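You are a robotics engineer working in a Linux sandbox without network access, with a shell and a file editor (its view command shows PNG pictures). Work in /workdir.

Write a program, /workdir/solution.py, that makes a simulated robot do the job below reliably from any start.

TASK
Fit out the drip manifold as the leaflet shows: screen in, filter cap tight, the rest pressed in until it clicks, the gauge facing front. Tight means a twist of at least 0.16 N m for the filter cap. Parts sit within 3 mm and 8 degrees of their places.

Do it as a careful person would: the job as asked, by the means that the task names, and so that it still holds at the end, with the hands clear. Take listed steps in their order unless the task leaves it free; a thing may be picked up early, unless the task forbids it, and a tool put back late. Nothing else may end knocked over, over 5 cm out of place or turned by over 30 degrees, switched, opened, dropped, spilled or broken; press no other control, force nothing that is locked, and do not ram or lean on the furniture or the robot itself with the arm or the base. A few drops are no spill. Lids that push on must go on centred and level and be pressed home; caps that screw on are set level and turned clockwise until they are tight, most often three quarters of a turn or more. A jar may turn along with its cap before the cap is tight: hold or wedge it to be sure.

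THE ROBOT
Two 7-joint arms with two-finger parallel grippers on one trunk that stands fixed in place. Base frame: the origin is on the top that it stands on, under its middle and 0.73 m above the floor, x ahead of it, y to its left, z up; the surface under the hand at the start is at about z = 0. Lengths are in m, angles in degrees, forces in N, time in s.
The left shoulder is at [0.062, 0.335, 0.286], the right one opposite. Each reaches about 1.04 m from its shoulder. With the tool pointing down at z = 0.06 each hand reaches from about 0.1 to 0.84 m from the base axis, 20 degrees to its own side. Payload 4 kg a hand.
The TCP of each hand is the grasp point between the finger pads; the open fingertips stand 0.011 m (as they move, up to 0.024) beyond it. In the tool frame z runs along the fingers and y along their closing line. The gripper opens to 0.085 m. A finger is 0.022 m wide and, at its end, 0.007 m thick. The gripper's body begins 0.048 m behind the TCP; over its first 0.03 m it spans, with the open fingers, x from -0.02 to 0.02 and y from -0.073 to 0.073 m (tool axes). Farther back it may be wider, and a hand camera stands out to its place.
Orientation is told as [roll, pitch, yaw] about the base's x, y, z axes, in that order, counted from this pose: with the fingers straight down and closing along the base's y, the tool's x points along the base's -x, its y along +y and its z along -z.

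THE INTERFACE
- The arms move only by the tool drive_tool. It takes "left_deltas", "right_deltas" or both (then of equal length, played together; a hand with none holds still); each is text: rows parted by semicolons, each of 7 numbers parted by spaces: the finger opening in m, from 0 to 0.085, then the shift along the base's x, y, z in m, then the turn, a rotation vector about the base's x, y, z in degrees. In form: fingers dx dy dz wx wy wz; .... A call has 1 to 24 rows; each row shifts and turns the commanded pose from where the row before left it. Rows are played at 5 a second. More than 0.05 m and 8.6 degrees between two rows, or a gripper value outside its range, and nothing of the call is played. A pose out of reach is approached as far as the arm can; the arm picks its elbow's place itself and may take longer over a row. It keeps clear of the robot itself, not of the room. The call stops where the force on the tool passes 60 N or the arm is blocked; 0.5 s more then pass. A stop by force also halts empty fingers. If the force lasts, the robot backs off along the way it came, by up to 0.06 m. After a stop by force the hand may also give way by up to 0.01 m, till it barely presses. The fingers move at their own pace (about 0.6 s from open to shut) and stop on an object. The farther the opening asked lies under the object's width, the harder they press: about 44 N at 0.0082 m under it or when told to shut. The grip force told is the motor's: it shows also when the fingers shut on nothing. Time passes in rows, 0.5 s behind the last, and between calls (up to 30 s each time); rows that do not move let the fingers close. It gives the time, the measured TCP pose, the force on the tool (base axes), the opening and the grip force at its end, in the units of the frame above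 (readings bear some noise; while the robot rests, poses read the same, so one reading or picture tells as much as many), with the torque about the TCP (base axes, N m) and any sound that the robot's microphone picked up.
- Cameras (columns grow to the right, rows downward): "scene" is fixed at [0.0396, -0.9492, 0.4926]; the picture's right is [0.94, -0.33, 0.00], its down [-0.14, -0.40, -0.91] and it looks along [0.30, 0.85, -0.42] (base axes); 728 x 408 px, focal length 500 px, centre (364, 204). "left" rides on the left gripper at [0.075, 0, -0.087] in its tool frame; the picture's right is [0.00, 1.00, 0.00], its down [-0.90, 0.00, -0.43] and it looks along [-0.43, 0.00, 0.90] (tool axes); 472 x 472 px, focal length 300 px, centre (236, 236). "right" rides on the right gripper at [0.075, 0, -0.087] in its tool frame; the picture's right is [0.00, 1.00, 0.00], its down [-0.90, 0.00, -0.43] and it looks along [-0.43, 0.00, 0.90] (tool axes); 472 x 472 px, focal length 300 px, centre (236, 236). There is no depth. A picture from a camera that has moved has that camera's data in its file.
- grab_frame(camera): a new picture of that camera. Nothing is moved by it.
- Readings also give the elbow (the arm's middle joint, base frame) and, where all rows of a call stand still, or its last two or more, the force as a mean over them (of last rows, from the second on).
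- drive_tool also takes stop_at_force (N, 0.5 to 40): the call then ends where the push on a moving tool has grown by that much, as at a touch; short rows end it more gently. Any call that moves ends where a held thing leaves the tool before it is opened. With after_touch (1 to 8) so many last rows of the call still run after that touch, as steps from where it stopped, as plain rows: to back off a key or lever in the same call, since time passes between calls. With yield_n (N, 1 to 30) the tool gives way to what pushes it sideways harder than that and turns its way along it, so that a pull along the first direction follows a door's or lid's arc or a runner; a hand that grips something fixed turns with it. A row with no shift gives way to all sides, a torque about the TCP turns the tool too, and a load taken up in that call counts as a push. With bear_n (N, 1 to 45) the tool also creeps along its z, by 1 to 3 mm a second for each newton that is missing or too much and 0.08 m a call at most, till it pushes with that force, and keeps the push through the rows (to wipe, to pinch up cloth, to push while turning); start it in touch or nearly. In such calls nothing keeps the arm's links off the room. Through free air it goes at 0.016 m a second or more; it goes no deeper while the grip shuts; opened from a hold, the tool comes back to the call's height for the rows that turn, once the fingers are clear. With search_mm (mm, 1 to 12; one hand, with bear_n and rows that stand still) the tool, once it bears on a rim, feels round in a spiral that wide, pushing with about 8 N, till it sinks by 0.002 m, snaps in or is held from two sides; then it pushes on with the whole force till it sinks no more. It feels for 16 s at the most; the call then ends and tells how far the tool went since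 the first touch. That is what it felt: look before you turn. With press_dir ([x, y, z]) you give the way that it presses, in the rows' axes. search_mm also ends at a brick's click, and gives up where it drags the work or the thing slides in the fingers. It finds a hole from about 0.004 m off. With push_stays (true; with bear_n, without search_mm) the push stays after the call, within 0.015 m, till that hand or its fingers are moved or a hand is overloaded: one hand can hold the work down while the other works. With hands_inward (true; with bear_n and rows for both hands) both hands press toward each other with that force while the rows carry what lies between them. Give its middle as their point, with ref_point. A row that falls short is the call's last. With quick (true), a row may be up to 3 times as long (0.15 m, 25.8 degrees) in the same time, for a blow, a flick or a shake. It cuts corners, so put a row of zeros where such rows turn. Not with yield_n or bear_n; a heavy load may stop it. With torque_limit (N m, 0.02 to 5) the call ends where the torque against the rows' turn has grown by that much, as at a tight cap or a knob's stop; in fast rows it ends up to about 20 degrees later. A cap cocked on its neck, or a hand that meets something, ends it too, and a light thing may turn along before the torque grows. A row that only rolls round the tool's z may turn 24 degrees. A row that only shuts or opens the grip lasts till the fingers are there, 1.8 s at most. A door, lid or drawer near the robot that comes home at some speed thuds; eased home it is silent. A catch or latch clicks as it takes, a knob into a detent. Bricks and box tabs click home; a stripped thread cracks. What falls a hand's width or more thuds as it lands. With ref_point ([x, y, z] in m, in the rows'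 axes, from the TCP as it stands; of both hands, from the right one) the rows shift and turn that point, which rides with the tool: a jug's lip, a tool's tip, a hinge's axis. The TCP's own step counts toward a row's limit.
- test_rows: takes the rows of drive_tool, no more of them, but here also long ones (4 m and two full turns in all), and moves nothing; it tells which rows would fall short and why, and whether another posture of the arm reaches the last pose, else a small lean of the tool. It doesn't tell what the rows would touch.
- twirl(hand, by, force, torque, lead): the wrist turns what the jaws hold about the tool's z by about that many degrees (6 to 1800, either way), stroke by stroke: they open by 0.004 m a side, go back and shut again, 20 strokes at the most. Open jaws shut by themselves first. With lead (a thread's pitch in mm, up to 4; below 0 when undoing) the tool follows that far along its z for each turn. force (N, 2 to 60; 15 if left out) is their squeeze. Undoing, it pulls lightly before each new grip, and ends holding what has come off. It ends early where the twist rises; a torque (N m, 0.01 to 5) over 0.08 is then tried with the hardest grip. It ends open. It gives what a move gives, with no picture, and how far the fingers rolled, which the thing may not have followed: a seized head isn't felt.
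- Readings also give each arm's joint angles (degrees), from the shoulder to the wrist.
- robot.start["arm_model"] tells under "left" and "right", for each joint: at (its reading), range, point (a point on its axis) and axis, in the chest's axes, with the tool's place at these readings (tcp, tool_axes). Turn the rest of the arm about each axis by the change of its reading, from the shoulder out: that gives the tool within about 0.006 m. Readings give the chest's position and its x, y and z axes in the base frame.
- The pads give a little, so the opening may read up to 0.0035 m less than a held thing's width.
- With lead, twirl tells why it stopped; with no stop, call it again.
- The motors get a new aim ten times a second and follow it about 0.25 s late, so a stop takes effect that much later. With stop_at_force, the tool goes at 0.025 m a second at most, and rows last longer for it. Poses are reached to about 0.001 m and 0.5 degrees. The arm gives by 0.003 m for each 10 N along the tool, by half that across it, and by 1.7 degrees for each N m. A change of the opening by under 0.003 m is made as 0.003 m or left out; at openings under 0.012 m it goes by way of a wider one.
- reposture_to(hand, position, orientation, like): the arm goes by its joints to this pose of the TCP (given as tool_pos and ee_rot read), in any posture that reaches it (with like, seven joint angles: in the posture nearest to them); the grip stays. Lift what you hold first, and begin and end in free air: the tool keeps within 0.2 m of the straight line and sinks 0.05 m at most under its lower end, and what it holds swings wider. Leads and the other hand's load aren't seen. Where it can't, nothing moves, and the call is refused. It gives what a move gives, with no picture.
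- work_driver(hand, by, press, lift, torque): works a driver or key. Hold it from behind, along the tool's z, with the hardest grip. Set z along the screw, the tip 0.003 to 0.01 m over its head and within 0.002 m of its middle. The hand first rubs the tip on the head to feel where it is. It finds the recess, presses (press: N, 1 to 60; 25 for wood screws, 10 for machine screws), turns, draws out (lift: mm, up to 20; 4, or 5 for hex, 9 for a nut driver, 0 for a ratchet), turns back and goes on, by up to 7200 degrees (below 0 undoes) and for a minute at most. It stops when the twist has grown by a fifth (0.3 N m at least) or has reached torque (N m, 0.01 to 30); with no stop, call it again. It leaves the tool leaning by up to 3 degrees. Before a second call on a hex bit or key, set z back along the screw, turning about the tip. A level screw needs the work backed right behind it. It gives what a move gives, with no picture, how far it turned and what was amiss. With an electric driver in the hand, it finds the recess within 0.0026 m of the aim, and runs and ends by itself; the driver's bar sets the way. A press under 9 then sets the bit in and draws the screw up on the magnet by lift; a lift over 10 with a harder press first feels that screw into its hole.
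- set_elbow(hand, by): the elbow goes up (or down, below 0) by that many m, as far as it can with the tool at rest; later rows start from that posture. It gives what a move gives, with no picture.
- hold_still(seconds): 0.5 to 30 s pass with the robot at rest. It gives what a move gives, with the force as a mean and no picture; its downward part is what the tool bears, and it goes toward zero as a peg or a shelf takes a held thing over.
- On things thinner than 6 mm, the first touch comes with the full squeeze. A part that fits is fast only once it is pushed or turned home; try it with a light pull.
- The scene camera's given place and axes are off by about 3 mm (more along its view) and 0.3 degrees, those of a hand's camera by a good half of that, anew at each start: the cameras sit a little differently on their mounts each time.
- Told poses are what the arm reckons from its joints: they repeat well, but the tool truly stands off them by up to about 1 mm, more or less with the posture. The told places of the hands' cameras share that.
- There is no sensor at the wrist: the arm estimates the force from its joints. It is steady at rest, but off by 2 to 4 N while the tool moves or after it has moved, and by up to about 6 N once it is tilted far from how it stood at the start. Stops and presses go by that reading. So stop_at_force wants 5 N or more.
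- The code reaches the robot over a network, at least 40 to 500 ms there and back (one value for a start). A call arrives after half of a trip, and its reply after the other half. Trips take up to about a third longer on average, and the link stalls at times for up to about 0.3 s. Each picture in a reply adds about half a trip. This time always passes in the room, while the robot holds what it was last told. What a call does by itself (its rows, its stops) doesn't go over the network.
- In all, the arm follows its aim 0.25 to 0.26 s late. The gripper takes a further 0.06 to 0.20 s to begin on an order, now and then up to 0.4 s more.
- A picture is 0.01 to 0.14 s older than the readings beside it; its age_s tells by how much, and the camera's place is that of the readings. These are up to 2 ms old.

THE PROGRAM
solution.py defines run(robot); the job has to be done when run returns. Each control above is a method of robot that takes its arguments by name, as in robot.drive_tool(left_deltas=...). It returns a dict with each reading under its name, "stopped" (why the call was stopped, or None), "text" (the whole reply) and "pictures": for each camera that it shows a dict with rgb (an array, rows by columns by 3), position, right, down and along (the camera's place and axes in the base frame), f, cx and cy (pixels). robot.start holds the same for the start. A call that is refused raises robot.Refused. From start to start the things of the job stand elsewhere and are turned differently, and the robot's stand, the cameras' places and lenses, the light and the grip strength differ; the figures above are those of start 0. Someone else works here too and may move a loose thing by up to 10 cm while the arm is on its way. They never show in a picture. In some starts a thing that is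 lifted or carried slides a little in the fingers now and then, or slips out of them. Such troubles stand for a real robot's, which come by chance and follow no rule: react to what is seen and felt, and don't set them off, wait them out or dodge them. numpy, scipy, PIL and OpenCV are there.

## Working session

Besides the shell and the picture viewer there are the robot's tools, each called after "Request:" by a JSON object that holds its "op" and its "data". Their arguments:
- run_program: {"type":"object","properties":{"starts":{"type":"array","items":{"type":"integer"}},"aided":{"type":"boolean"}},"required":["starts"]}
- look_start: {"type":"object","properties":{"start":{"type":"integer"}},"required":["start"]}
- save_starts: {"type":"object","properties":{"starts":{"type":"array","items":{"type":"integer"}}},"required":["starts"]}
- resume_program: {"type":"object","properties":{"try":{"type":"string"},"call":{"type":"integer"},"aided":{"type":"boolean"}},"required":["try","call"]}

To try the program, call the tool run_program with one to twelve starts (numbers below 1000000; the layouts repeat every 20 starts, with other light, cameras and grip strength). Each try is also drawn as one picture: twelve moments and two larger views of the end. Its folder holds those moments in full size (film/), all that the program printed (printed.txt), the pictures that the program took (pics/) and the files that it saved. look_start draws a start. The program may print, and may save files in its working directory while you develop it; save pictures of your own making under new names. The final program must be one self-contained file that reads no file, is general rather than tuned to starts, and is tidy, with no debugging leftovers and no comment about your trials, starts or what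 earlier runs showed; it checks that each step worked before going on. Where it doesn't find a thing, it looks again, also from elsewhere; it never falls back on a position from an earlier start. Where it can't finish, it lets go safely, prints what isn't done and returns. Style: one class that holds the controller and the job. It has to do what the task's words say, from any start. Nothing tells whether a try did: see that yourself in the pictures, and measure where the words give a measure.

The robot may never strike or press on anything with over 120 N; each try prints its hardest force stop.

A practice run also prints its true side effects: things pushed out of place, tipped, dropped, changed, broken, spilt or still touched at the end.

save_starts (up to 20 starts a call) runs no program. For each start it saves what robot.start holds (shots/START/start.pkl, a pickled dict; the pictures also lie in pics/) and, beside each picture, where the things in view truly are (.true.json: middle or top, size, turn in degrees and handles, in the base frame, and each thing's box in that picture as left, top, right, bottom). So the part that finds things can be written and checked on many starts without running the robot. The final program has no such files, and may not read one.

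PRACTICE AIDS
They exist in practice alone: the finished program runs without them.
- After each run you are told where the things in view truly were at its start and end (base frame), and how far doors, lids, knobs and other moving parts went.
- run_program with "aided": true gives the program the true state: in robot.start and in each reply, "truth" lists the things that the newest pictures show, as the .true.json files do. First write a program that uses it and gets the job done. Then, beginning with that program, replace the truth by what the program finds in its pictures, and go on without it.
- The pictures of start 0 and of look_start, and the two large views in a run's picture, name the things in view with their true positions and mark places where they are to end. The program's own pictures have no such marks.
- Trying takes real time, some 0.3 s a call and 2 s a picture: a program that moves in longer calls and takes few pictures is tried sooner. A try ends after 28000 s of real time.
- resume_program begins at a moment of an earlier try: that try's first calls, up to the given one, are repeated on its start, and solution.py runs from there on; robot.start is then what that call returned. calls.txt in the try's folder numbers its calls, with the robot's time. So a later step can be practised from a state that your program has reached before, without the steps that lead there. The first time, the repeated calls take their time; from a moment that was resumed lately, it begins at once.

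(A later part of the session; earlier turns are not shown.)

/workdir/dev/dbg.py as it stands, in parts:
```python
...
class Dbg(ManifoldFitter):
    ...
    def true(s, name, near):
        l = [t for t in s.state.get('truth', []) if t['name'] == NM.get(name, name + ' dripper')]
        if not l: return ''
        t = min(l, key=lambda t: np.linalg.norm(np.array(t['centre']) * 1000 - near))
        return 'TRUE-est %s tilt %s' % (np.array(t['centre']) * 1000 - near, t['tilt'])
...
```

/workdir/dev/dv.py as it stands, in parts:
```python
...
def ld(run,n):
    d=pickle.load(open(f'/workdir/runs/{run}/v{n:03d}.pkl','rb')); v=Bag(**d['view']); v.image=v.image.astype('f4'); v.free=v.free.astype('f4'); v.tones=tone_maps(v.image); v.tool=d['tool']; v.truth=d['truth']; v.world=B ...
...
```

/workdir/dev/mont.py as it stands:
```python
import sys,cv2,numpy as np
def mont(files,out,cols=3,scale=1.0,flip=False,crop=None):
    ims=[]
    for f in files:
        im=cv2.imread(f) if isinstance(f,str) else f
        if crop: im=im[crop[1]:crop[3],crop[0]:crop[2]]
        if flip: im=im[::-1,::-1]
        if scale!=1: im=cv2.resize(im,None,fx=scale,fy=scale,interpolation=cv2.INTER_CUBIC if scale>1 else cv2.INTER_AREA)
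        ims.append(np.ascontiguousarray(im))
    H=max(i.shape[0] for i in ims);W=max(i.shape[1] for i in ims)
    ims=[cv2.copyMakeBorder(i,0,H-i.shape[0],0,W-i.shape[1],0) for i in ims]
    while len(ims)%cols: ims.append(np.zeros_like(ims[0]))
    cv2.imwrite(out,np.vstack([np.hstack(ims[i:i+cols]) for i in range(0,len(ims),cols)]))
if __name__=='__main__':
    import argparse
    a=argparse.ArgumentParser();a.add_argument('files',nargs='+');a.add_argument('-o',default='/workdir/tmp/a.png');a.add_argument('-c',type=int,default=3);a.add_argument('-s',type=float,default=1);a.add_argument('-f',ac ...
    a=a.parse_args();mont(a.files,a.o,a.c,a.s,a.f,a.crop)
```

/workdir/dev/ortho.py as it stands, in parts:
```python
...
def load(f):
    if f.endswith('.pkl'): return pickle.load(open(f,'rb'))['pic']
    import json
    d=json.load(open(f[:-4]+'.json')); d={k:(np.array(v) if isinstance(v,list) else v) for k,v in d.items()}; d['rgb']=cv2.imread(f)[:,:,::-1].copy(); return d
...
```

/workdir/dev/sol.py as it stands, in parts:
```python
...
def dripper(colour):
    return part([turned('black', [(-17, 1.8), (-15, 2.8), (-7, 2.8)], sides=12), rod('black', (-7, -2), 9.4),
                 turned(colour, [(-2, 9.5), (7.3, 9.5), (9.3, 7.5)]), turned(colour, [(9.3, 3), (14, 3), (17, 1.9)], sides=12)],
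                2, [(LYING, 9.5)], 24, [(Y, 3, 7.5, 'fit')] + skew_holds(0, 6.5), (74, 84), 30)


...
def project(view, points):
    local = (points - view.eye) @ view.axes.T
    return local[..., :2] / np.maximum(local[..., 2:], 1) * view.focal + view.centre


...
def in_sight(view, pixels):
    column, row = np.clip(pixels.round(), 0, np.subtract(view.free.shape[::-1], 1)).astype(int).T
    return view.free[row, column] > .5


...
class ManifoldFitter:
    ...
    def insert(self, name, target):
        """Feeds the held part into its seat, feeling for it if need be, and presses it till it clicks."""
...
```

Request:
{"op": "run_program", "data": {"starts": [3,23,43,7,10,15], "aided": true}}

```text
start 3: the program ran to its end; ended at 40 s after 23 calls; force stops 0; side effects: none; picture: runs/018_start3/film.png
truly, at the start (base frame, m): drip manifold middle [0.311, 0.011, 0.041], turned 23.0 degrees; filter screen middle [0.407, 0.278, 0.04], turned 149.0 degrees; filter cap middle [0.285, 0.28, 0.025], turned -90.0 degrees; valve handle middle [0.206, 0.328, 0.017], turned -47.0 degrees; pressure gauge middle [0.395, 0.19, 0.045], turned -90.0 degrees; blue dripper middle [0.397, -0.289, 0.019], turned 34.0 degrees; green dripper middle [0.214, -0.217, 0.019], turned -133.0 degrees; black stopper middle [0.382, -0.326, 0.017], turned -174.0 degrees; yellow dripper middle [0.307, -0.406, 0.019], turned -157.0 degrees; yellow dripper middle [0.345, -0.275, 0.019], turned 86.0 degrees; blue dripper middle [0.249, -0.174, 0.019], turned -156.0 degrees; green dripper middle [0.486, -0.313, 0.019], turned 163.0 degrees; black stopper middle [0.292, -0.222, 0.017], turned 147.0 degrees; manifold leaflet middle [0.652, -0.045, 0.138], turned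 -90.0 degrees; manifold work board middle [0.375, -0.07, 0.012], turned -90.0 degrees; blue cloth middle [0.289, -0.589, 0.017], its own corners [[0.275, -0.584, 0.001], [0.342, -0.605, 0.001], [0.406, -0.556, 0.001], [0.214, -0.534, 0.001]], 28% lying open
truly, at the end (base frame, m): drip manifold middle [0.311, 0.011, 0.041], turned 23.0 degrees; filter screen middle [0.407, 0.278, 0.04], turned 149.0 degrees; filter cap middle [0.285, 0.28, 0.025], turned -90.0 degrees; valve handle middle [0.206, 0.328, 0.017], turned -47.0 degrees; pressure gauge middle [0.395, 0.19, 0.045], turned -90.0 degrees; blue dripper middle [0.351, -0.283, 0.019], turned 107.0 degrees; black stopper middle [0.38, -0.326, 0.017], turned -175.0 degrees; yellow dripper middle [0.302, -0.4, 0.018], turned 136.0 degrees; yellow dripper middle [0.301, -0.285, 0.019], turned 129.0 degrees; blue dripper middle [0.263, -0.13, 0.019], turned 138.0 degrees; green dripper middle [0.524, -0.286, 0.019], turned 101.0 degrees; black stopper middle [0.29, -0.221, 0.017], turned 148.0 degrees; manifold work board middle [0.375, -0.07, 0.012], turned -90.0 degrees; manifold leaflet middle [0.652, -0.045, 0.138], turned -90.0 degrees; blue cloth middle [0.289, -0.589, 0.017], its own corners [[0.275, -0.584, 0.001], [0.342, -0.605, 0.001], [0.406, -0.556, 0.001], [0.214, -0.534, 0.001]], 28% lying open

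start 23: the program ran to its end; ended at 41 s after 23 calls; force stops 0; side effects: none; picture: runs/018_start23/film.png
truly, at the start (base frame, m): drip manifold middle [0.311, 0.011, 0.041], turned 23.0 degrees; filter screen middle [0.407, 0.278, 0.04], turned 149.0 degrees; filter cap middle [0.285, 0.28, 0.025], turned -90.0 degrees; pressure gauge middle [0.395, 0.19, 0.045], turned -90.0 degrees; blue dripper middle [0.397, -0.289, 0.019], turned 34.0 degrees; green dripper middle [0.214, -0.217, 0.019], turned -133.0 degrees; black stopper middle [0.382, -0.326, 0.017], turned -174.0 degrees; yellow dripper middle [0.307, -0.406, 0.019], turned -157.0 degrees; yellow dripper middle [0.345, -0.275, 0.019], turned 86.0 degrees; blue dripper middle [0.249, -0.174, 0.019], turned -156.0 degrees; green dripper middle [0.486, -0.313, 0.019], turned 163.0 degrees; black stopper middle [0.292, -0.222, 0.017], turned 147.0 degrees; manifold leaflet middle [0.652, -0.045, 0.138], turned -90.0 degrees; manifold work board middle [0.375, -0.07, 0.012], turned -90.0 degrees
truly, at the end (base frame, m): drip manifold middle [0.311, 0.011, 0.041], turned 23.0 degrees; filter screen middle [0.407, 0.278, 0.04], turned 149.0 degrees; filter cap middle [0.285, 0.28, 0.025], turned -90.0 degrees; pressure gauge middle [0.395, 0.19, 0.045], turned -90.0 degrees; blue dripper middle [0.35, -0.283, 0.019], turned 107.0 degrees; green dripper middle [0.036, -0.129, 0.01], turned 165.0 degrees; black stopper middle [0.38, -0.326, 0.017], turned -175.0 degrees; yellow dripper middle [0.302, -0.401, 0.018], turned 137.0 degrees; yellow dripper middle [0.299, -0.287, 0.019], turned 129.0 degrees; blue dripper middle [0.262, -0.13, 0.019], turned 138.0 degrees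; green dripper middle [0.525, -0.286, 0.019], turned 101.0 degrees; black stopper middle [0.29, -0.221, 0.017], turned 148.0 degrees; manifold leaflet middle [0.652, -0.045, 0.138], turned -90.0 degrees; manifold work board middle [0.375, -0.07, 0.012], turned -90.0 degrees

start 43: the program ran to its end; ended at 34 s after 23 calls; force stops 0; side effects: none; picture: runs/018_start43/film.png
truly, at the start (base frame, m): drip manifold middle [0.311, 0.011, 0.041], turned 23.0 degrees; filter screen middle [0.407, 0.278, 0.04], turned 149.0 degrees; filter cap middle [0.285, 0.28, 0.025], turned -90.0 degrees; valve handle middle [0.206, 0.328, 0.017], turned -47.0 degrees; pressure gauge middle [0.395, 0.19, 0.045], turned -90.0 degrees; blue dripper middle [0.397, -0.289, 0.019], turned 34.0 degrees; green dripper middle [0.214, -0.217, 0.019], turned -133.0 degrees; black stopper middle [0.382, -0.326, 0.017], turned -174.0 degrees; yellow dripper middle [0.307, -0.406, 0.019], turned -157.0 degrees; yellow dripper middle [0.345, -0.275, 0.019], turned 86.0 degrees; blue dripper middle [0.249, -0.174, 0.019], turned -156.0 degrees; green dripper middle [0.486, -0.313, 0.019], turned 163.0 degrees; black stopper middle [0.292, -0.222, 0.017], turned 147.0 degrees; manifold leaflet middle [0.652, -0.045, 0.138], turned -90.0 degrees; manifold work board middle [0.375, -0.07, 0.012], turned -90.0 degrees
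truly, at the end (base frame, m): drip manifold middle [0.311, 0.011, 0.041], turned 23.0 degrees; filter screen middle [0.407, 0.278, 0.04], turned 149.0 degrees; filter cap middle [0.285, 0.28, 0.025], turned -90.0 degrees; valve handle middle [0.206, 0.328, 0.017], turned -47.0 degrees; pressure gauge middle [0.395, 0.19, 0.045], turned -90.0 degrees; blue dripper middle [0.359, -0.28, 0.019], turned 107.0 degrees; green dripper middle [0.032, -0.131, 0.01], turned 164.0 degrees; black stopper middle [0.38, -0.326, 0.017], turned -175.0 degrees; yellow dripper middle [0.302, -0.401, 0.018], turned 137.0 degrees; yellow dripper middle [0.306, -0.281, 0.019], turned 129.0 degrees; blue dripper middle [0.258, -0.134, 0.019], turned 138.0 degrees; green dripper middle [0.517, -0.288, 0.019], turned 101.0 degrees; black stopper middle [0.29, -0.221, 0.017], turned 148.0 degrees; manifold leaflet middle [0.652, -0.045, 0.138], turned -90.0 degrees; manifold work board middle [0.375, -0.07, 0.012], turned -90.0 degrees

start 7: the program ran to its end; ended at 33 s after 23 calls; force stops 0; side effects: none; picture: runs/018_start7/film.png
truly, at the start (base frame, m): drip manifold middle [0.332, 0.045, 0.041], turned 5.0 degrees; filter screen middle [0.395, 0.28, 0.04], turned -90.0 degrees; filter cap middle [0.285, 0.28, 0.025], turned -90.0 degrees; valve handle middle [0.183, 0.264, 0.009], turned -16.0 degrees; pressure gauge middle [0.395, 0.19, 0.045], turned -90.0 degrees; blue dripper middle [0.404, -0.444, 0.018], turned -110.0 degrees; green dripper middle [0.176, -0.27, 0.01], turned 103.0 degrees; black stopper middle [0.414, -0.398, 0.017], turned -130.0 degrees; yellow dripper middle [0.212, -0.149, 0.018], turned 93.0 degrees; yellow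 dripper middle [0.468, -0.279, 0.018], turned -179.0 degrees; blue dripper middle [0.31, -0.462, 0.018], turned 154.0 degrees; green dripper middle [0.444, -0.474, 0.018], turned 81.0 degrees; black stopper middle [0.212, -0.2, 0.017], turned 146.0 degrees; manifold leaflet middle [0.659, -0.069, 0.138], turned -90.0 degrees; manifold work board middle [0.375, -0.07, 0.012], turned -90.0 degrees; blue cloth middle [0.289, -0.589, 0.017], its own corners [[0.275, -0.584, 0.001], [0.342, -0.605, 0.001], [0.406, -0.556, 0.001], [0.214, -0.534, 0.001]], 28% lying open
truly, at the end (base frame, m): drip manifold middle [0.332, 0.045, 0.041], turned 5.0 degrees; filter screen middle [0.395, 0.28, 0.04], turned -90.0 degrees; filter cap middle [0.285, 0.28, 0.025], turned -90.0 degrees; valve handle middle [0.183, 0.264, 0.009], turned -16.0 degrees; pressure gauge middle [0.395, 0.19, 0.045], turned -90.0 degrees; blue dripper middle [0.404, -0.444, 0.018], turned -110.0 degrees; green dripper middle [0.176, -0.27, 0.01], turned 103.0 degrees; black stopper middle [0.414, -0.398, 0.017], turned -130.0 degrees; yellow dripper middle [0.212, -0.149, 0.018], turned 93.0 degrees; yellow dripper middle [0.468, -0.279, 0.018], turned -179.0 degrees; blue dripper middle [0.31, -0.462, 0.018], turned 154.0 degrees; green dripper middle [0.444, -0.474, 0.018], turned 81.0 degrees; black stopper middle [0.212, -0.2, 0.017], turned 146.0 degrees; manifold work board middle [0.375, -0.07, 0.012], turned -90.0 degrees; blue cloth middle [0.289, -0.589, 0.017], its own corners [[0.275, -0.584, 0.001], [0.342, -0.605, 0.001], [0.406, -0.556, 0.001], [0.214, -0.534, 0.001]], 28% lying open; manifold leaflet middle [0.659, -0.069, 0.138], turned -90.0 degrees

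start 10: the program ran to its end; ended at 36 s after 23 calls; force stops 0; side effects: none; picture: runs/018_start10/film.png
truly, at the start (base frame, m): drip manifold middle [0.275, 0.13, 0.043], turned -90.0 degrees; filter screen middle [0.363, 0.503, 0.04], turned -163.0 degrees; filter cap middle [0.225, 0.485, 0.025], turned -157.0 degrees; valve handle middle [0.178, 0.366, 0.017], turned -134.0 degrees; pressure gauge middle [0.345, 0.39, 0.045], turned -90.0 degrees; blue dripper middle [0.269, -0.204, 0.018], turned -40.0 degrees; green dripper middle [0.157, -0.06, 0.018], turned 128.0 degrees; black stopper middle [0.396, -0.095, 0.017], turned 108.0 degrees; yellow dripper middle [0.225, -0.219, 0.03], turned -90.0 degrees; yellow dripper middle [0.392, -0.165, 0.018], turned 86.0 degrees; blue dripper middle [0.261, -0.122, 0.018], turned -9.0 degrees; green dripper middle [0.41, -0.239, 0.018], turned 110.0 degrees; black stopper middle [0.167, 0.085, 0.017], turned -56.0 degrees; manifold leaflet middle [0.598, 0.13, 0.138], turned -90.0 degrees; manifold work board middle [0.325, 0.13, 0.012], turned -90.0 degrees
truly, at the end (base frame, m): drip manifold middle [0.275, 0.13, 0.043], turned -90.0 degrees; filter screen middle [0.363, 0.503, 0.04], turned -164.0 degrees; filter cap middle [0.225, 0.485, 0.025], turned -157.0 degrees; valve handle middle [0.178, 0.366, 0.017], turned -134.0 degrees; pressure gauge middle [0.345, 0.39, 0.045], turned -90.0 degrees; blue dripper middle [0.269, -0.204, 0.018], turned -40.0 degrees; green dripper middle [0.157, -0.06, 0.018], turned 128.0 degrees; black stopper middle [0.396, -0.095, 0.017], turned 108.0 degrees; yellow dripper middle [0.225, -0.219, 0.03], turned -90.0 degrees; yellow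 dripper middle [0.392, -0.165, 0.018], turned 86.0 degrees; blue dripper middle [0.261, -0.122, 0.018], turned -9.0 degrees; green dripper middle [0.41, -0.239, 0.018], turned 110.0 degrees; black stopper middle [0.167, 0.085, 0.017], turned -56.0 degrees; manifold work board middle [0.325, 0.13, 0.012], turned -90.0 degrees; manifold leaflet middle [0.598, 0.13, 0.138], turned -90.0 degrees

start 15: the program ran to its end; ended at 35 s after 23 calls; force stops 0; side effects: none; picture: runs/018_start15/film.png
truly, at the start (base frame, m): drip manifold middle [0.275, 0.08, 0.043], turned -90.0 degrees; filter screen middle [0.345, 0.43, 0.04], turned -90.0 degrees; filter cap middle [0.235, 0.43, 0.025], turned -90.0 degrees; valve handle middle [0.162, 0.316, 0.017], turned 38.0 degrees; pressure gauge middle [0.345, 0.34, 0.045], turned -90.0 degrees; blue dripper middle [0.338, -0.296, 0.018], turned 115.0 degrees; green dripper middle [0.162, -0.072, 0.018], turned 39.0 degrees; black stopper middle [0.39, -0.139, 0.017], turned 85.0 degrees; yellow dripper middle [0.225, -0.269, 0.03], turned -90.0 degrees; yellow dripper middle [0.341, -0.195, 0.018], turned 11.0 degrees; blue dripper middle [0.228, -0.143, 0.018], turned 144.0 degrees; green dripper middle [0.414, -0.176, 0.018], turned 49.0 degrees; black stopper middle [0.258, -0.196, 0.017], turned -32.0 degrees; manifold leaflet middle [0.602, 0.043, 0.138], turned -90.0 degrees; manifold work board middle [0.325, 0.08, 0.012], turned -90.0 degrees; blue cloth middle [0.239, -0.439, 0.017], its own corners [[0.225, -0.434, 0.001], [0.292, -0.455, 0.001], [0.356, -0.406, 0.001], [0.164, -0.384, 0.001]], 28% lying open
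truly, at the end (base frame, m): drip manifold middle [0.275, 0.08, 0.043], turned -90.0 degrees; filter screen middle [0.345, 0.43, 0.04], turned -90.0 degrees; filter cap middle [0.235, 0.43, 0.025], turned -90.0 degrees; valve handle middle [0.162, 0.316, 0.017], turned 38.0 degrees; pressure gauge middle [0.345, 0.34, 0.045], turned -90.0 degrees; blue dripper middle [0.338, -0.296, 0.018], turned 115.0 degrees; green dripper middle [0.162, -0.072, 0.018], turned 39.0 degrees; black stopper middle [0.39, -0.139, 0.017], turned 85.0 degrees; yellow dripper middle [0.225, -0.269, 0.03], turned -90.0 degrees; yellow dripper middle [0.341, -0.195, 0.018], turned 11.0 degrees; blue dripper middle [0.228, -0.143, 0.018], turned 144.0 degrees; green dripper middle [0.414, -0.176, 0.018], turned 49.0 degrees; black stopper middle [0.258, -0.196, 0.017], turned -32.0 degrees; manifold leaflet middle [0.602, 0.043, 0.138], turned -90.0 degrees; manifold work board middle [0.325, 0.08, 0.012], turned -90.0 degrees; blue cloth middle [0.239, -0.439, 0.017], its own corners [[0.225, -0.434, 0.001], [0.292, -0.455, 0.001], [0.356, -0.406, 0.001], [0.164, -0.384, 0.001]], 28% lying open
```

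```bash
cd /workdir; for s in 3 23 7 10 15; do echo == $s; cut -c1-200 runs/018_start$s/log.txt | sed -E 's/ +/ /g; s/\[ /[/g'; done
```

```text
== 3
start 0.0 b[22 -219 19] g[-161 -147 19] b[7 -256 17] y[-68 -336 19] y[-30 -205 19] b[-126 -104 19] g[111 -243 19] b[-83 -152 17]
shut 6.1 b[22 -219 19] g[-161 -147 19] b[7 -256 17] y[-68 -336 19] y[-30 -205 19] b[-126 -104 19] g[111 -243 19] b[-83 -152 17]
down 15.3 b[22 -219 19] g[-161 -147 19] b[7 -256 17] y[-68 -336 19] y[-30 -205 19] b[-126 -104 19] g[111 -243 19] b[-83 -152 17]
grip 17.4 b[16 -202 19] g[-219 -135 10] b[5 -256 17] y[-73 -330 18] y[-42 -192 19] b[-139 -91 19] g[109 -225 19] b[-85 -151 17]
hold 19.5 b[12 -202 19] b[5 -256 17] y[-73 -330 18] y[-46 -193 19] b[-137 -88 19] g[112 -223 19] b[-85 -151 17]
hold 21.6 b[8 -203 19] b[5 -256 17] y[-73 -330 18] y[-49 -196 19] b[-134 -85 19] g[116 -223 19] b[-85 -151 17]
hold 24.1 b[3 -205 19] b[5 -256 17] y[-73 -330 18] y[-53 -198 19] b[-131 -81 19] g[121 -222 19] b[-85 -151 17]
hold 28.7 b[-6 -207 19] b[5 -256 17] y[-73 -330 18] y[-59 -204 19] b[-125 -74 19] g[130 -220 19] b[-85 -151 17]
hold 36.3 b[-20 -211 19] b[5 -256 17] y[-73 -330 18] y[-70 -212 19] b[-115 -64 19] g[144 -217 19] b[-85 -151 17]
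== 23
start 0.0 b[22 -219 19] g[-161 -147 19] b[7 -256 17] y[-68 -336 19] y[-30 -205 19] b[-126 -104 19] g[111 -243 19] b[-83 -152 17]
shut 6.4 b[22 -219 19] g[-161 -147 19] b[7 -256 17] y[-68 -336 19] y[-30 -205 19] b[-126 -104 19] g[111 -243 19] b[-83 -152 17]
down 15.9 b[22 -219 19] g[-161 -147 19] b[7 -256 17] y[-68 -336 19] y[-30 -205 19] b[-126 -104 19] g[111 -243 19] b[-83 -152 17]
grip 18.1 b[15 -202 19] g[-228 -132 10] b[5 -256 17] y[-73 -331 18] y[-43 -191 19] b[-139 -91 19] g[109 -225 19] b[-85 -151 17]
hold 20.4 b[11 -202 19] g[-348 -95 10] b[5 -256 17] y[-73 -331 18] y[-46 -193 19] b[-137 -87 19] g[113 -223 19] b[-85 -151 17]
hold 22.5 b[7 -203 19] g[-348 -91 10] b[5 -256 17] y[-73 -331 18] y[-50 -196 19] b[-134 -84 19] g[117 -222 19] b[-85 -151 17]
hold 25.1 b[2 -205 19] g[-347 -87 10] b[5 -256 17] y[-73 -331 18] y[-54 -199 19] b[-131 -81 19] g[122 -222 19] b[-85 -151 17]
hold 29.8 b[-6 -207 19] g[-344 -78 10] b[5 -256 17] y[-73 -331 18] y[-61 -205 19] b[-125 -74 19] g[130 -220 19] b[-85 -151 17]
hold 37.4 b[-21 -212 19] g[-341 -65 10] b[5 -256 17] y[-73 -331 18] y[-72 -214 19] b[-116 -64 19] g[145 -217 19] b[-85 -151 17]
== 7
start 0.0 b[29 -374 18] g[-199 -200 10] b[39 -328 17] y[-163 -79 18] y[93 -209 18] b[-65 -392 18] g[69 -404 18] b[-163 -130 17]
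shut 5.4 b[29 -374 18] g[-199 -200 10] b[39 -328 17] y[-163 -79 18] y[93 -209 18] b[-65 -392 18] g[69 -404 18] b[-163 -130 17]
down 13.1 b[29 -374 18] g[-199 -200 10] b[39 -328 17] y[-163 -79 18] y[93 -209 18] b[-65 -392 18] g[69 -404 18] b[-163 -130 17]
grip 14.5 b[29 -374 18] g[-199 -200 10] b[39 -328 17] y[-163 -79 18] y[93 -209 18] b[-65 -392 18] g[69 -404 18] b[-163 -130 17]
hold 16.0 b[29 -374 18] g[-199 -200 10] b[39 -328 17] y[-163 -79 18] y[93 -209 18] b[-65 -392 18] g[69 -404 18] b[-163 -130 17]
hold 17.5 b[29 -374 18] g[-199 -200 10] b[39 -328 17] y[-163 -79 18] y[93 -209 18] b[-65 -392 18] g[69 -404 18] b[-163 -130 17]
hold 19.4 b[29 -374 18] g[-199 -200 10] b[39 -328 17] y[-163 -79 18] y[93 -209 18] b[-65 -392 18] g[69 -404 18] b[-163 -130 17]
hold 23.4 b[29 -374 18] g[-199 -200 10] b[39 -328 17] y[-163 -79 18] y[93 -209 18] b[-65 -392 18] g[69 -404 18] b[-163 -130 17]
hold 30.3 b[29 -374 18] g[-199 -200 10] b[39 -328 17] y[-163 -79 18] y[93 -209 18] b[-65 -392 18] g[69 -404 18] b[-163 -130 17]
== 10
start 0.0 b[-56 -334 18] g[-168 -190 18] b[71 -225 17] y[-100 -349 30] y[67 -295 18] b[-64 -252 18] g[85 -369 18] b[-158 -45 17]
shut 5.5 b[-56 -334 18] g[-168 -190 18] b[71 -225 17] y[-100 -349 30] y[67 -295 18] b[-64 -252 18] g[85 -369 18] b[-158 -45 17]
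down 14.6 b[-56 -334 18] g[-168 -190 18] b[71 -225 17] y[-100 -349 30] y[67 -295 18] b[-64 -252 18] g[85 -369 18] b[-158 -45 17]
grip 16.7 b[-56 -334 18] g[-168 -190 18] b[71 -225 17] y[-100 -349 30] y[67 -295 18] b[-64 -252 18] g[85 -369 18] b[-158 -45 17]
hold 18.2 b[-56 -334 18] g[-168 -190 18] b[71 -225 17] y[-100 -349 30] y[67 -295 18] b[-64 -252 18] g[85 -369 18] b[-158 -45 17]
hold 19.7 b[-56 -334 18] g[-168 -190 18] b[71 -225 17] y[-100 -349 30] y[67 -295 18] b[-64 -252 18] g[85 -369 18] b[-158 -45 17]
hold 21.7 b[-56 -334 18] g[-168 -190 18] b[71 -225 17] y[-100 -349 30] y[67 -295 18] b[-64 -252 18] g[85 -369 18] b[-158 -45 17]
hold 25.8 b[-56 -334 18] g[-168 -190 18] b[71 -225 17] y[-100 -349 30] y[67 -295 18] b[-64 -252 18] g[85 -369 18] b[-158 -45 17]
hold 32.8 b[-56 -334 18] g[-168 -190 18] b[71 -225 17] y[-100 -349 30] y[67 -295 18] b[-64 -252 18] g[85 -369 18] b[-158 -45 17]
== 15
start 0.0 b[13 -376 18] g[-163 -152 18] b[65 -219 17] y[-100 -349 30] y[16 -275 18] b[-97 -223 18] g[89 -256 18] b[-67 -276 17]
shut 5.3 b[13 -376 18] g[-163 -152 18] b[65 -219 17] y[-100 -349 30] y[16 -275 18] b[-97 -223 18] g[89 -256 18] b[-67 -276 17]
down 14.1 b[13 -376 18] g[-163 -152 18] b[65 -219 17] y[-100 -349 30] y[16 -275 18] b[-97 -223 18] g[89 -256 18] b[-67 -276 17]
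grip 16.6 b[13 -376 18] g[-163 -152 18] b[65 -219 17] y[-100 -349 30] y[16 -275 18] b[-97 -223 18] g[89 -256 18] b[-67 -276 17]
hold 18.1 b[13 -376 18] g[-163 -152 18] b[65 -219 17] y[-100 -349 30] y[16 -275 18] b[-97 -223 18] g[89 -256 18] b[-67 -276 17]
hold 19.4 b[13 -376 18] g[-163 -152 18] b[65 -219 17] y[-100 -349 30] y[16 -275 18] b[-97 -223 18] g[89 -256 18] b[-67 -276 17]
hold 21.3 b[13 -376 18] g[-163 -152 18] b[65 -219 17] y[-100 -349 30] y[16 -275 18] b[-97 -223 18] g[89 -256 18] b[-67 -276 17]
hold 25.3 b[13 -376 18] g[-163 -152 18] b[65 -219 17] y[-100 -349 30] y[16 -275 18] b[-97 -223 18] g[89 -256 18] b[-67 -276 17]
hold 32.3 b[13 -376 18] g[-163 -152 18] b[65 -219 17] y[-100 -349 30] y[16 -275 18] b[-97 -223 18] g[89 -256 18] b[-67 -276 17]
```

```bash
cd /workdir
python3 - <<'E'
import json,glob,numpy as np
for s in range(20):
    T={}
    for f in glob.glob(f'shots/{s}/pics/*.true.json'):
        d=json.load(open(f)); d=d if isinstance(d,list) else d.get('things',d)
        for t in d: T[(t['name'],tuple(t.get('centre',t.get('top',[0]*3))))]=t
    b=[np.array(k[1])*1000 for k in T if 'board' in k[0]][0]
    L=[t for k,t in T.items() if 'leaflet' in k[0]][0]
    print(s,(np.array(L['centre'])*1000-b*(1,1,0)).round(),L.get('size'),L.get('tilt'),L.get('yaw'),sorted({k[1][2] for k in T if 'dripper' in k[0]}))
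E
python3 - <<'E'
import sys; sys.path.insert(0,'/workdir/dev')
from dv import *
ims=[]
for n in range(73,100):
    v=ld('017_start5',n); p=np.array([553,-69,13.]); u=project(v,p[None])[0]; d=(p-v.eye)@v.axes[2]
    if 30<u[0]<440 and 30<u[1]<440 and d>0 and in_sight(v,u[None])[0] and len(ims)<6:
        print(n,u,d,[ (t['centre'],t['tilt'],t['yaw']) for t in v.truth if t['name']=='blue dripper']); ims.append(cv2.resize(cv2.getRectSubPix(v.image[:,:,::-1].clip(0,255).astype('u1'),(100,100),tuple(map(float,u))),None,fx=3.5,fy=3.5,interpolation=cv2.INTER_CUBIC))
cv2.imwrite('/workdir/tmp/a.png',np.hstack(ims))
E
```

```text
0 [279. -24. 138.] [0.42, 0.174, 0.275] 0 -91.0 [0.009, 0.019]
1 [273.   0. 138.] [0.42, 0.174, 0.275] 0 -90.0 [0.01, 0.018, 0.019, 0.03]
2 [273.   0. 138.] [0.42, 0.174, 0.275] 0 -90.0 [0.01, 0.019]
3 [277.  25. 138.] [0.42, 0.174, 0.275] 0 -90.0 [0.019]
4 [283.   1. 138.] [0.42, 0.174, 0.275] 0 -90.0 [0.01, 0.019]
5 [273.   0. 138.] [0.42, 0.174, 0.275] 0 -90.0 [0.009, 0.011, 0.019]
6 [279.  -7. 138.] [0.42, 0.174, 0.275] 0 -90.0 [0.01, 0.018, 0.019]
7 [284.   1. 138.] [0.42, 0.174, 0.275] 0 -90.0 [0.01, 0.018]
8 [273.   0. 138.] [0.42, 0.174, 0.275] 0 -90.0 [0.01, 0.019, 0.03]
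9 [284.   6. 138.] [0.42, 0.174, 0.275] 0 -90.0 [0.009, 0.019]
10 [273.   0. 138.] [0.42, 0.174, 0.275] 0 -90.0 [0.018, 0.03]
11 [277. -28. 138.] [0.42, 0.174, 0.275] 0 -89.0 [0.018, 0.02]
12 [280. -19. 138.] [0.42, 0.174, 0.275] 0 -89.0 [0.01, 0.018]
13 [277. -16. 138.] [0.42, 0.174, 0.275] 0 -89.0 [0.01, 0.018, 0.03]
14 [285.  15. 138.] [0.42, 0.174, 0.275] 0 -90.0 [0.018]
15 [277. -37. 138.] [0.42, 0.174, 0.275] 0 -90.0 [0.018, 0.03]
16 [273.   0. 138.] [0.42, 0.174, 0.275] 0 -90.0 [0.019, 0.03]
17 [279. -20. 138.] [0.42, 0.174, 0.275] 0 -89.0 [0.018, 0.019, 0.03]
18 [283.  13. 138.] [0.42, 0.174, 0.275] 0 -90.0 [0.009, 0.018, 0.03]
19 [282.  68. 138.] [0.42, 0.174, 0.275] 0 -90.0 [0.01, 0.018, 0.019, 0.03]Traceback (most recent call last):
  File "<stdin>", line 8, in <module>
    return _nx.concatenate(arrs, 1, dtype=dtype, casting=casting)
           ~~~~~~~~~~~~~~~^^^^^^^^^^^^^^^^^^^^^^^^^^^^^^^^^^^^^^^
ValueError: need at least one array to concatenate
```

View /workdir/tmp/a.png

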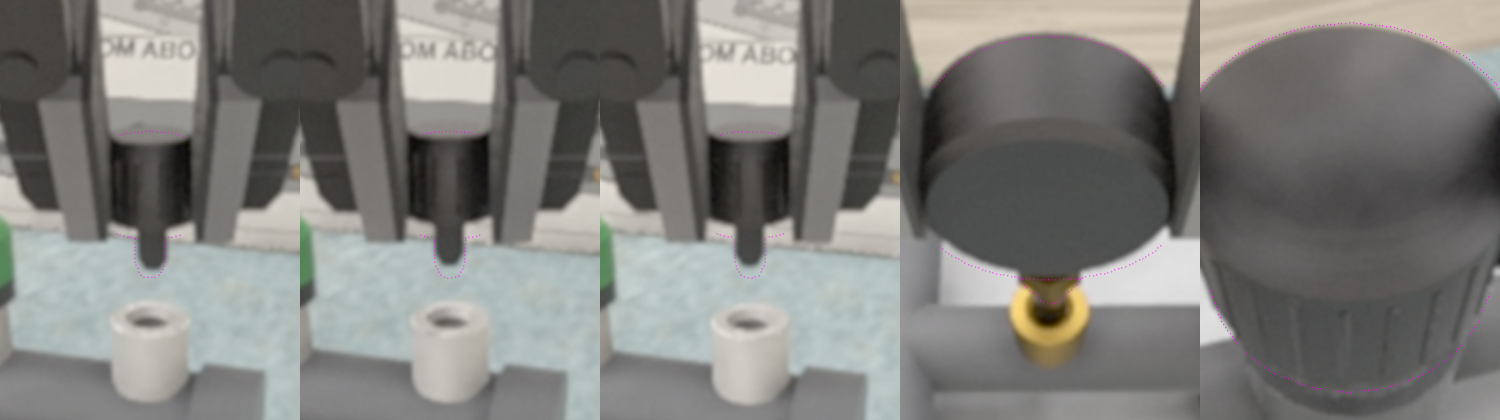

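```bash
cd /workdir; python3 - <<'E'
import sys; sys.path.insert(0,'/workdir/dev')
from dv import *
ims=[]
for n in list(range(73,86))+list(range(200,224)):
    v=ld('017_start5',n); p=np.array([553,-69,13.]); u=project(v,p[None])[0]; d=(p-v.eye)@v.axes[2]
    if 5<u[0]<466 and 5<u[1]<466 and d>0 and in_sight(v,u[None])[0] and len(ims)<8:
        print(n,u,d,[ (t['centre'],t['tilt'],t['yaw']) for t in v.truth if t['name']=='blue dripper']); ims.append(cv2.resize(cv2.getRectSubPix(v.image[:,:,::-1].clip(0,255).astype('u1'),(100,100),tuple(map(float,u))),None,fx=3,fy=3,interpolation=cv2.INTER_CUBIC))
while len(ims)%4: ims.append(ims[0]*0)
cv2.imwrite('/workdir/tmp/a.png',np.vstack([np.hstack(ims[i:i+4]) for i in range(0,len(ims),4)]))
E
```

```text
Traceback (most recent call last):
  File "<stdin>", line 9, in <module>
ValueError: need at least one array to concatenate
```

View /workdir/tmp/a.png

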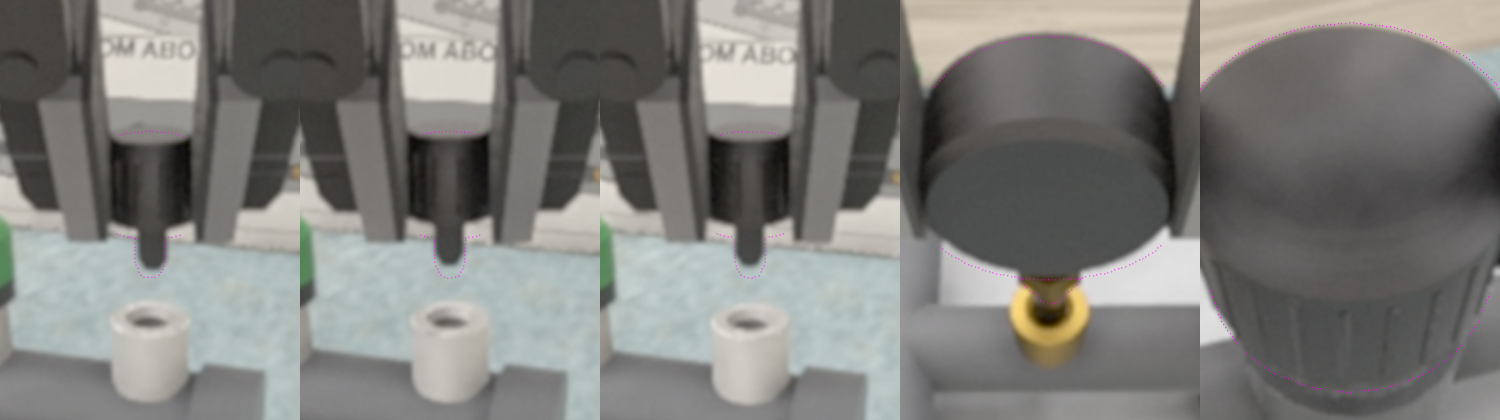

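```bash
cd /workdir; python3 - <<'E'
import sys; sys.path.insert(0,'/workdir/dev')
from dv import *
ims=[]
for n in list(range(73,83))+list(range(203,224)):
    v=ld('017_start5',n); p=np.array([553,-69,13.]); u=project(v,p[None])[0]; d=(p-v.eye)@v.axes[2]
    print(n,u.round(),round(d),in_sight(v,u[None]),v.eye.round(),v.axes[2].round(1),[ (t['centre'],t['tilt']) for t in v.truth if t['name']=='blue dripper'][-1:])
    if n<83: ims.append(cv2.resize(v.image[::-1,::-1,::-1].clip(0,255).astype('u1'),(300,300),interpolation=cv2.INTER_AREA))
cv2.imwrite('/workdir/tmp/a.png',np.vstack([np.hstack(ims[i:i+5]) for i in range(0,len(ims),5)]))
E
```

```text
73 [-265.  -50.] 197 [False] [ 470. -397.  271.] [-0.4  0.  -0.9] [([0.554, -0.069, 0.013], 85)]
74 [ 41. -46.] 199 [False] [ 470. -198.  273.] [-0.4  0.  -0.9] [([0.554, -0.069, 0.013], 85)]
75 [305.  -5.] 242 [False] [409. -50. 293.] [-0.2 -0.1 -1. ] [([0.554, -0.069, 0.013], 85)]
76 [ -608. -1650.] 45 [False] [ 409. -239.  229.] [-0.6 -0.2 -0.8] [([0.554, -0.069, 0.013], 85)]
77 [-95. 427.] 338 [False] [ 495. -535.  291.] [-0.2  0.2 -1. ] [([0.554, -0.069, 0.013], 85)]
78 [-245.  294.] 343 [False] [ 359. -651.  231.] [-0.5  0.5 -0.8] [([0.554, -0.069, 0.013], 85)]
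79 [152. -34.] 235 [False] [ 493. -220.  291.] [-0.2 -0.2 -1. ] [([0.554, -0.069, 0.013], 85)]
80 [631.  32.] 216 [False] [287.  39. 272.] [-0.2 -0.4 -0.9] [([0.554, -0.069, 0.013], 85)]
81 [-75. 161.] 269 [False] [313.  73. 289.] [ 0.1  0.2 -1. ] [([0.554, -0.069, 0.013], 85)]
82 [-1970. -3004.] 28 [False] [347. 146. 230.] [ 0.   0.6 -0.8] [([0.554, -0.069, 0.013], 85)]
203 [102. 572.] 301 [False] [ 321. -418.  229.] [ 0.1  0.2 -1. ] [([0.554, -0.069, 0.013], 85)]
204 [208. 566.] 303 [False] [ 428. -446.  228.] [ 0.1  0.2 -1. ] [([0.554, -0.069, 0.013], 85)]
205 [-907. -682.] 69 [False] [ 465. -362.  165.] [-0.4 -0.1 -0.9] [([0.554, -0.069, 0.013], 85)]
206 [-42. 913.] 140 [False] [ 497. -363.  227.] [ 0.1 -0.2 -1. ] [([0.553, -0.069, 0.013], 85)]
207 [-290.  920.] 138 [False] [ 391. -392.  225.] [ 0.1 -0.2 -1. ] [([0.553, -0.069, 0.013], 85)]
208 [  875. 16589.] 7 [False] [ 469. -397.  189.] [-0.1 -0.4 -0.9] [([0.553, -0.069, 0.013], 85)]
209 [ -8671. -52910.] -84 [False] [ 412. -138.  134.] [-0.9 -0.2 -0.4] [([0.553, -0.069, 0.013], 85)]
210 [-31. 429.] 218 [False] [ 516. -307.  230.] [ 0.  0. -1.] [([0.554, -0.069, 0.013], 86)]
211 [-184.  429.] 217 [False] [ 440. -383.  230.] [-0.  0. -1.] [([0.554, -0.069, 0.013], 86)]
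212 [-289.  213.] 163 [False] [ 542. -360.  164.] [-0.4  0.1 -0.9] [([0.554, -0.069, 0.013], 86)]
213 [137. 498.] 276 [False] [ 542. -381.  226.] [-0.1  0.2 -1. ] [([0.554, -0.069, 0.013], 86)]
214 [ 18. 497.] 277 [False] [ 436. -410.  227.] [-0.1  0.2 -1. ] [([0.554, -0.069, 0.013], 86)]
215 [ 51. 993.] 119 [False] [ 479. -337.  194.] [-0.  -0.2 -1. ] [([0.554, -0.069, 0.013], 86)]
216 [-165.  175.] 217 [False] [ 326. -339.  103.] [-0.3  0.9 -0.2] [([0.554, -0.069, 0.013], 86)]
217 [-242.  216.] 219 [False] [ 592. -417.  228.] [-0.2  0.  -1. ] [([0.553, -0.069, 0.013], 86)]
218 [-398.  217.] 218 [False] [ 590. -527.  228.] [-0.2 -0.  -1. ] [([0.553, -0.069, 0.013], 86)]
219 [-142.  468.] 268 [False] [ 605. -518.  166.] [-0.3  0.2 -0.9] [([0.553, -0.069, 0.013], 86)]
220 [ 319. -572.] 134 [False] [ 436. -366.  228.] [-0.1 -0.2 -1. ] [([0.553, -0.069, 0.013], 86)]
221 [  73. -578.] 133 [False] [ 541. -394.  227.] [-0.1 -0.2 -1. ] [([0.553, -0.069, 0.013], 86)]
222 [   5. 1419.] 98 [False] [ 479. -424.  194.] [-0.  -0.2 -1. ] [([0.553, -0.069, 0.013], 86)]
223 [-123.  194.] 251 [False] [ 327. -376.  102.] [-0.3  0.9 -0.2] [([0.553, -0.069, 0.013], 87)]
```

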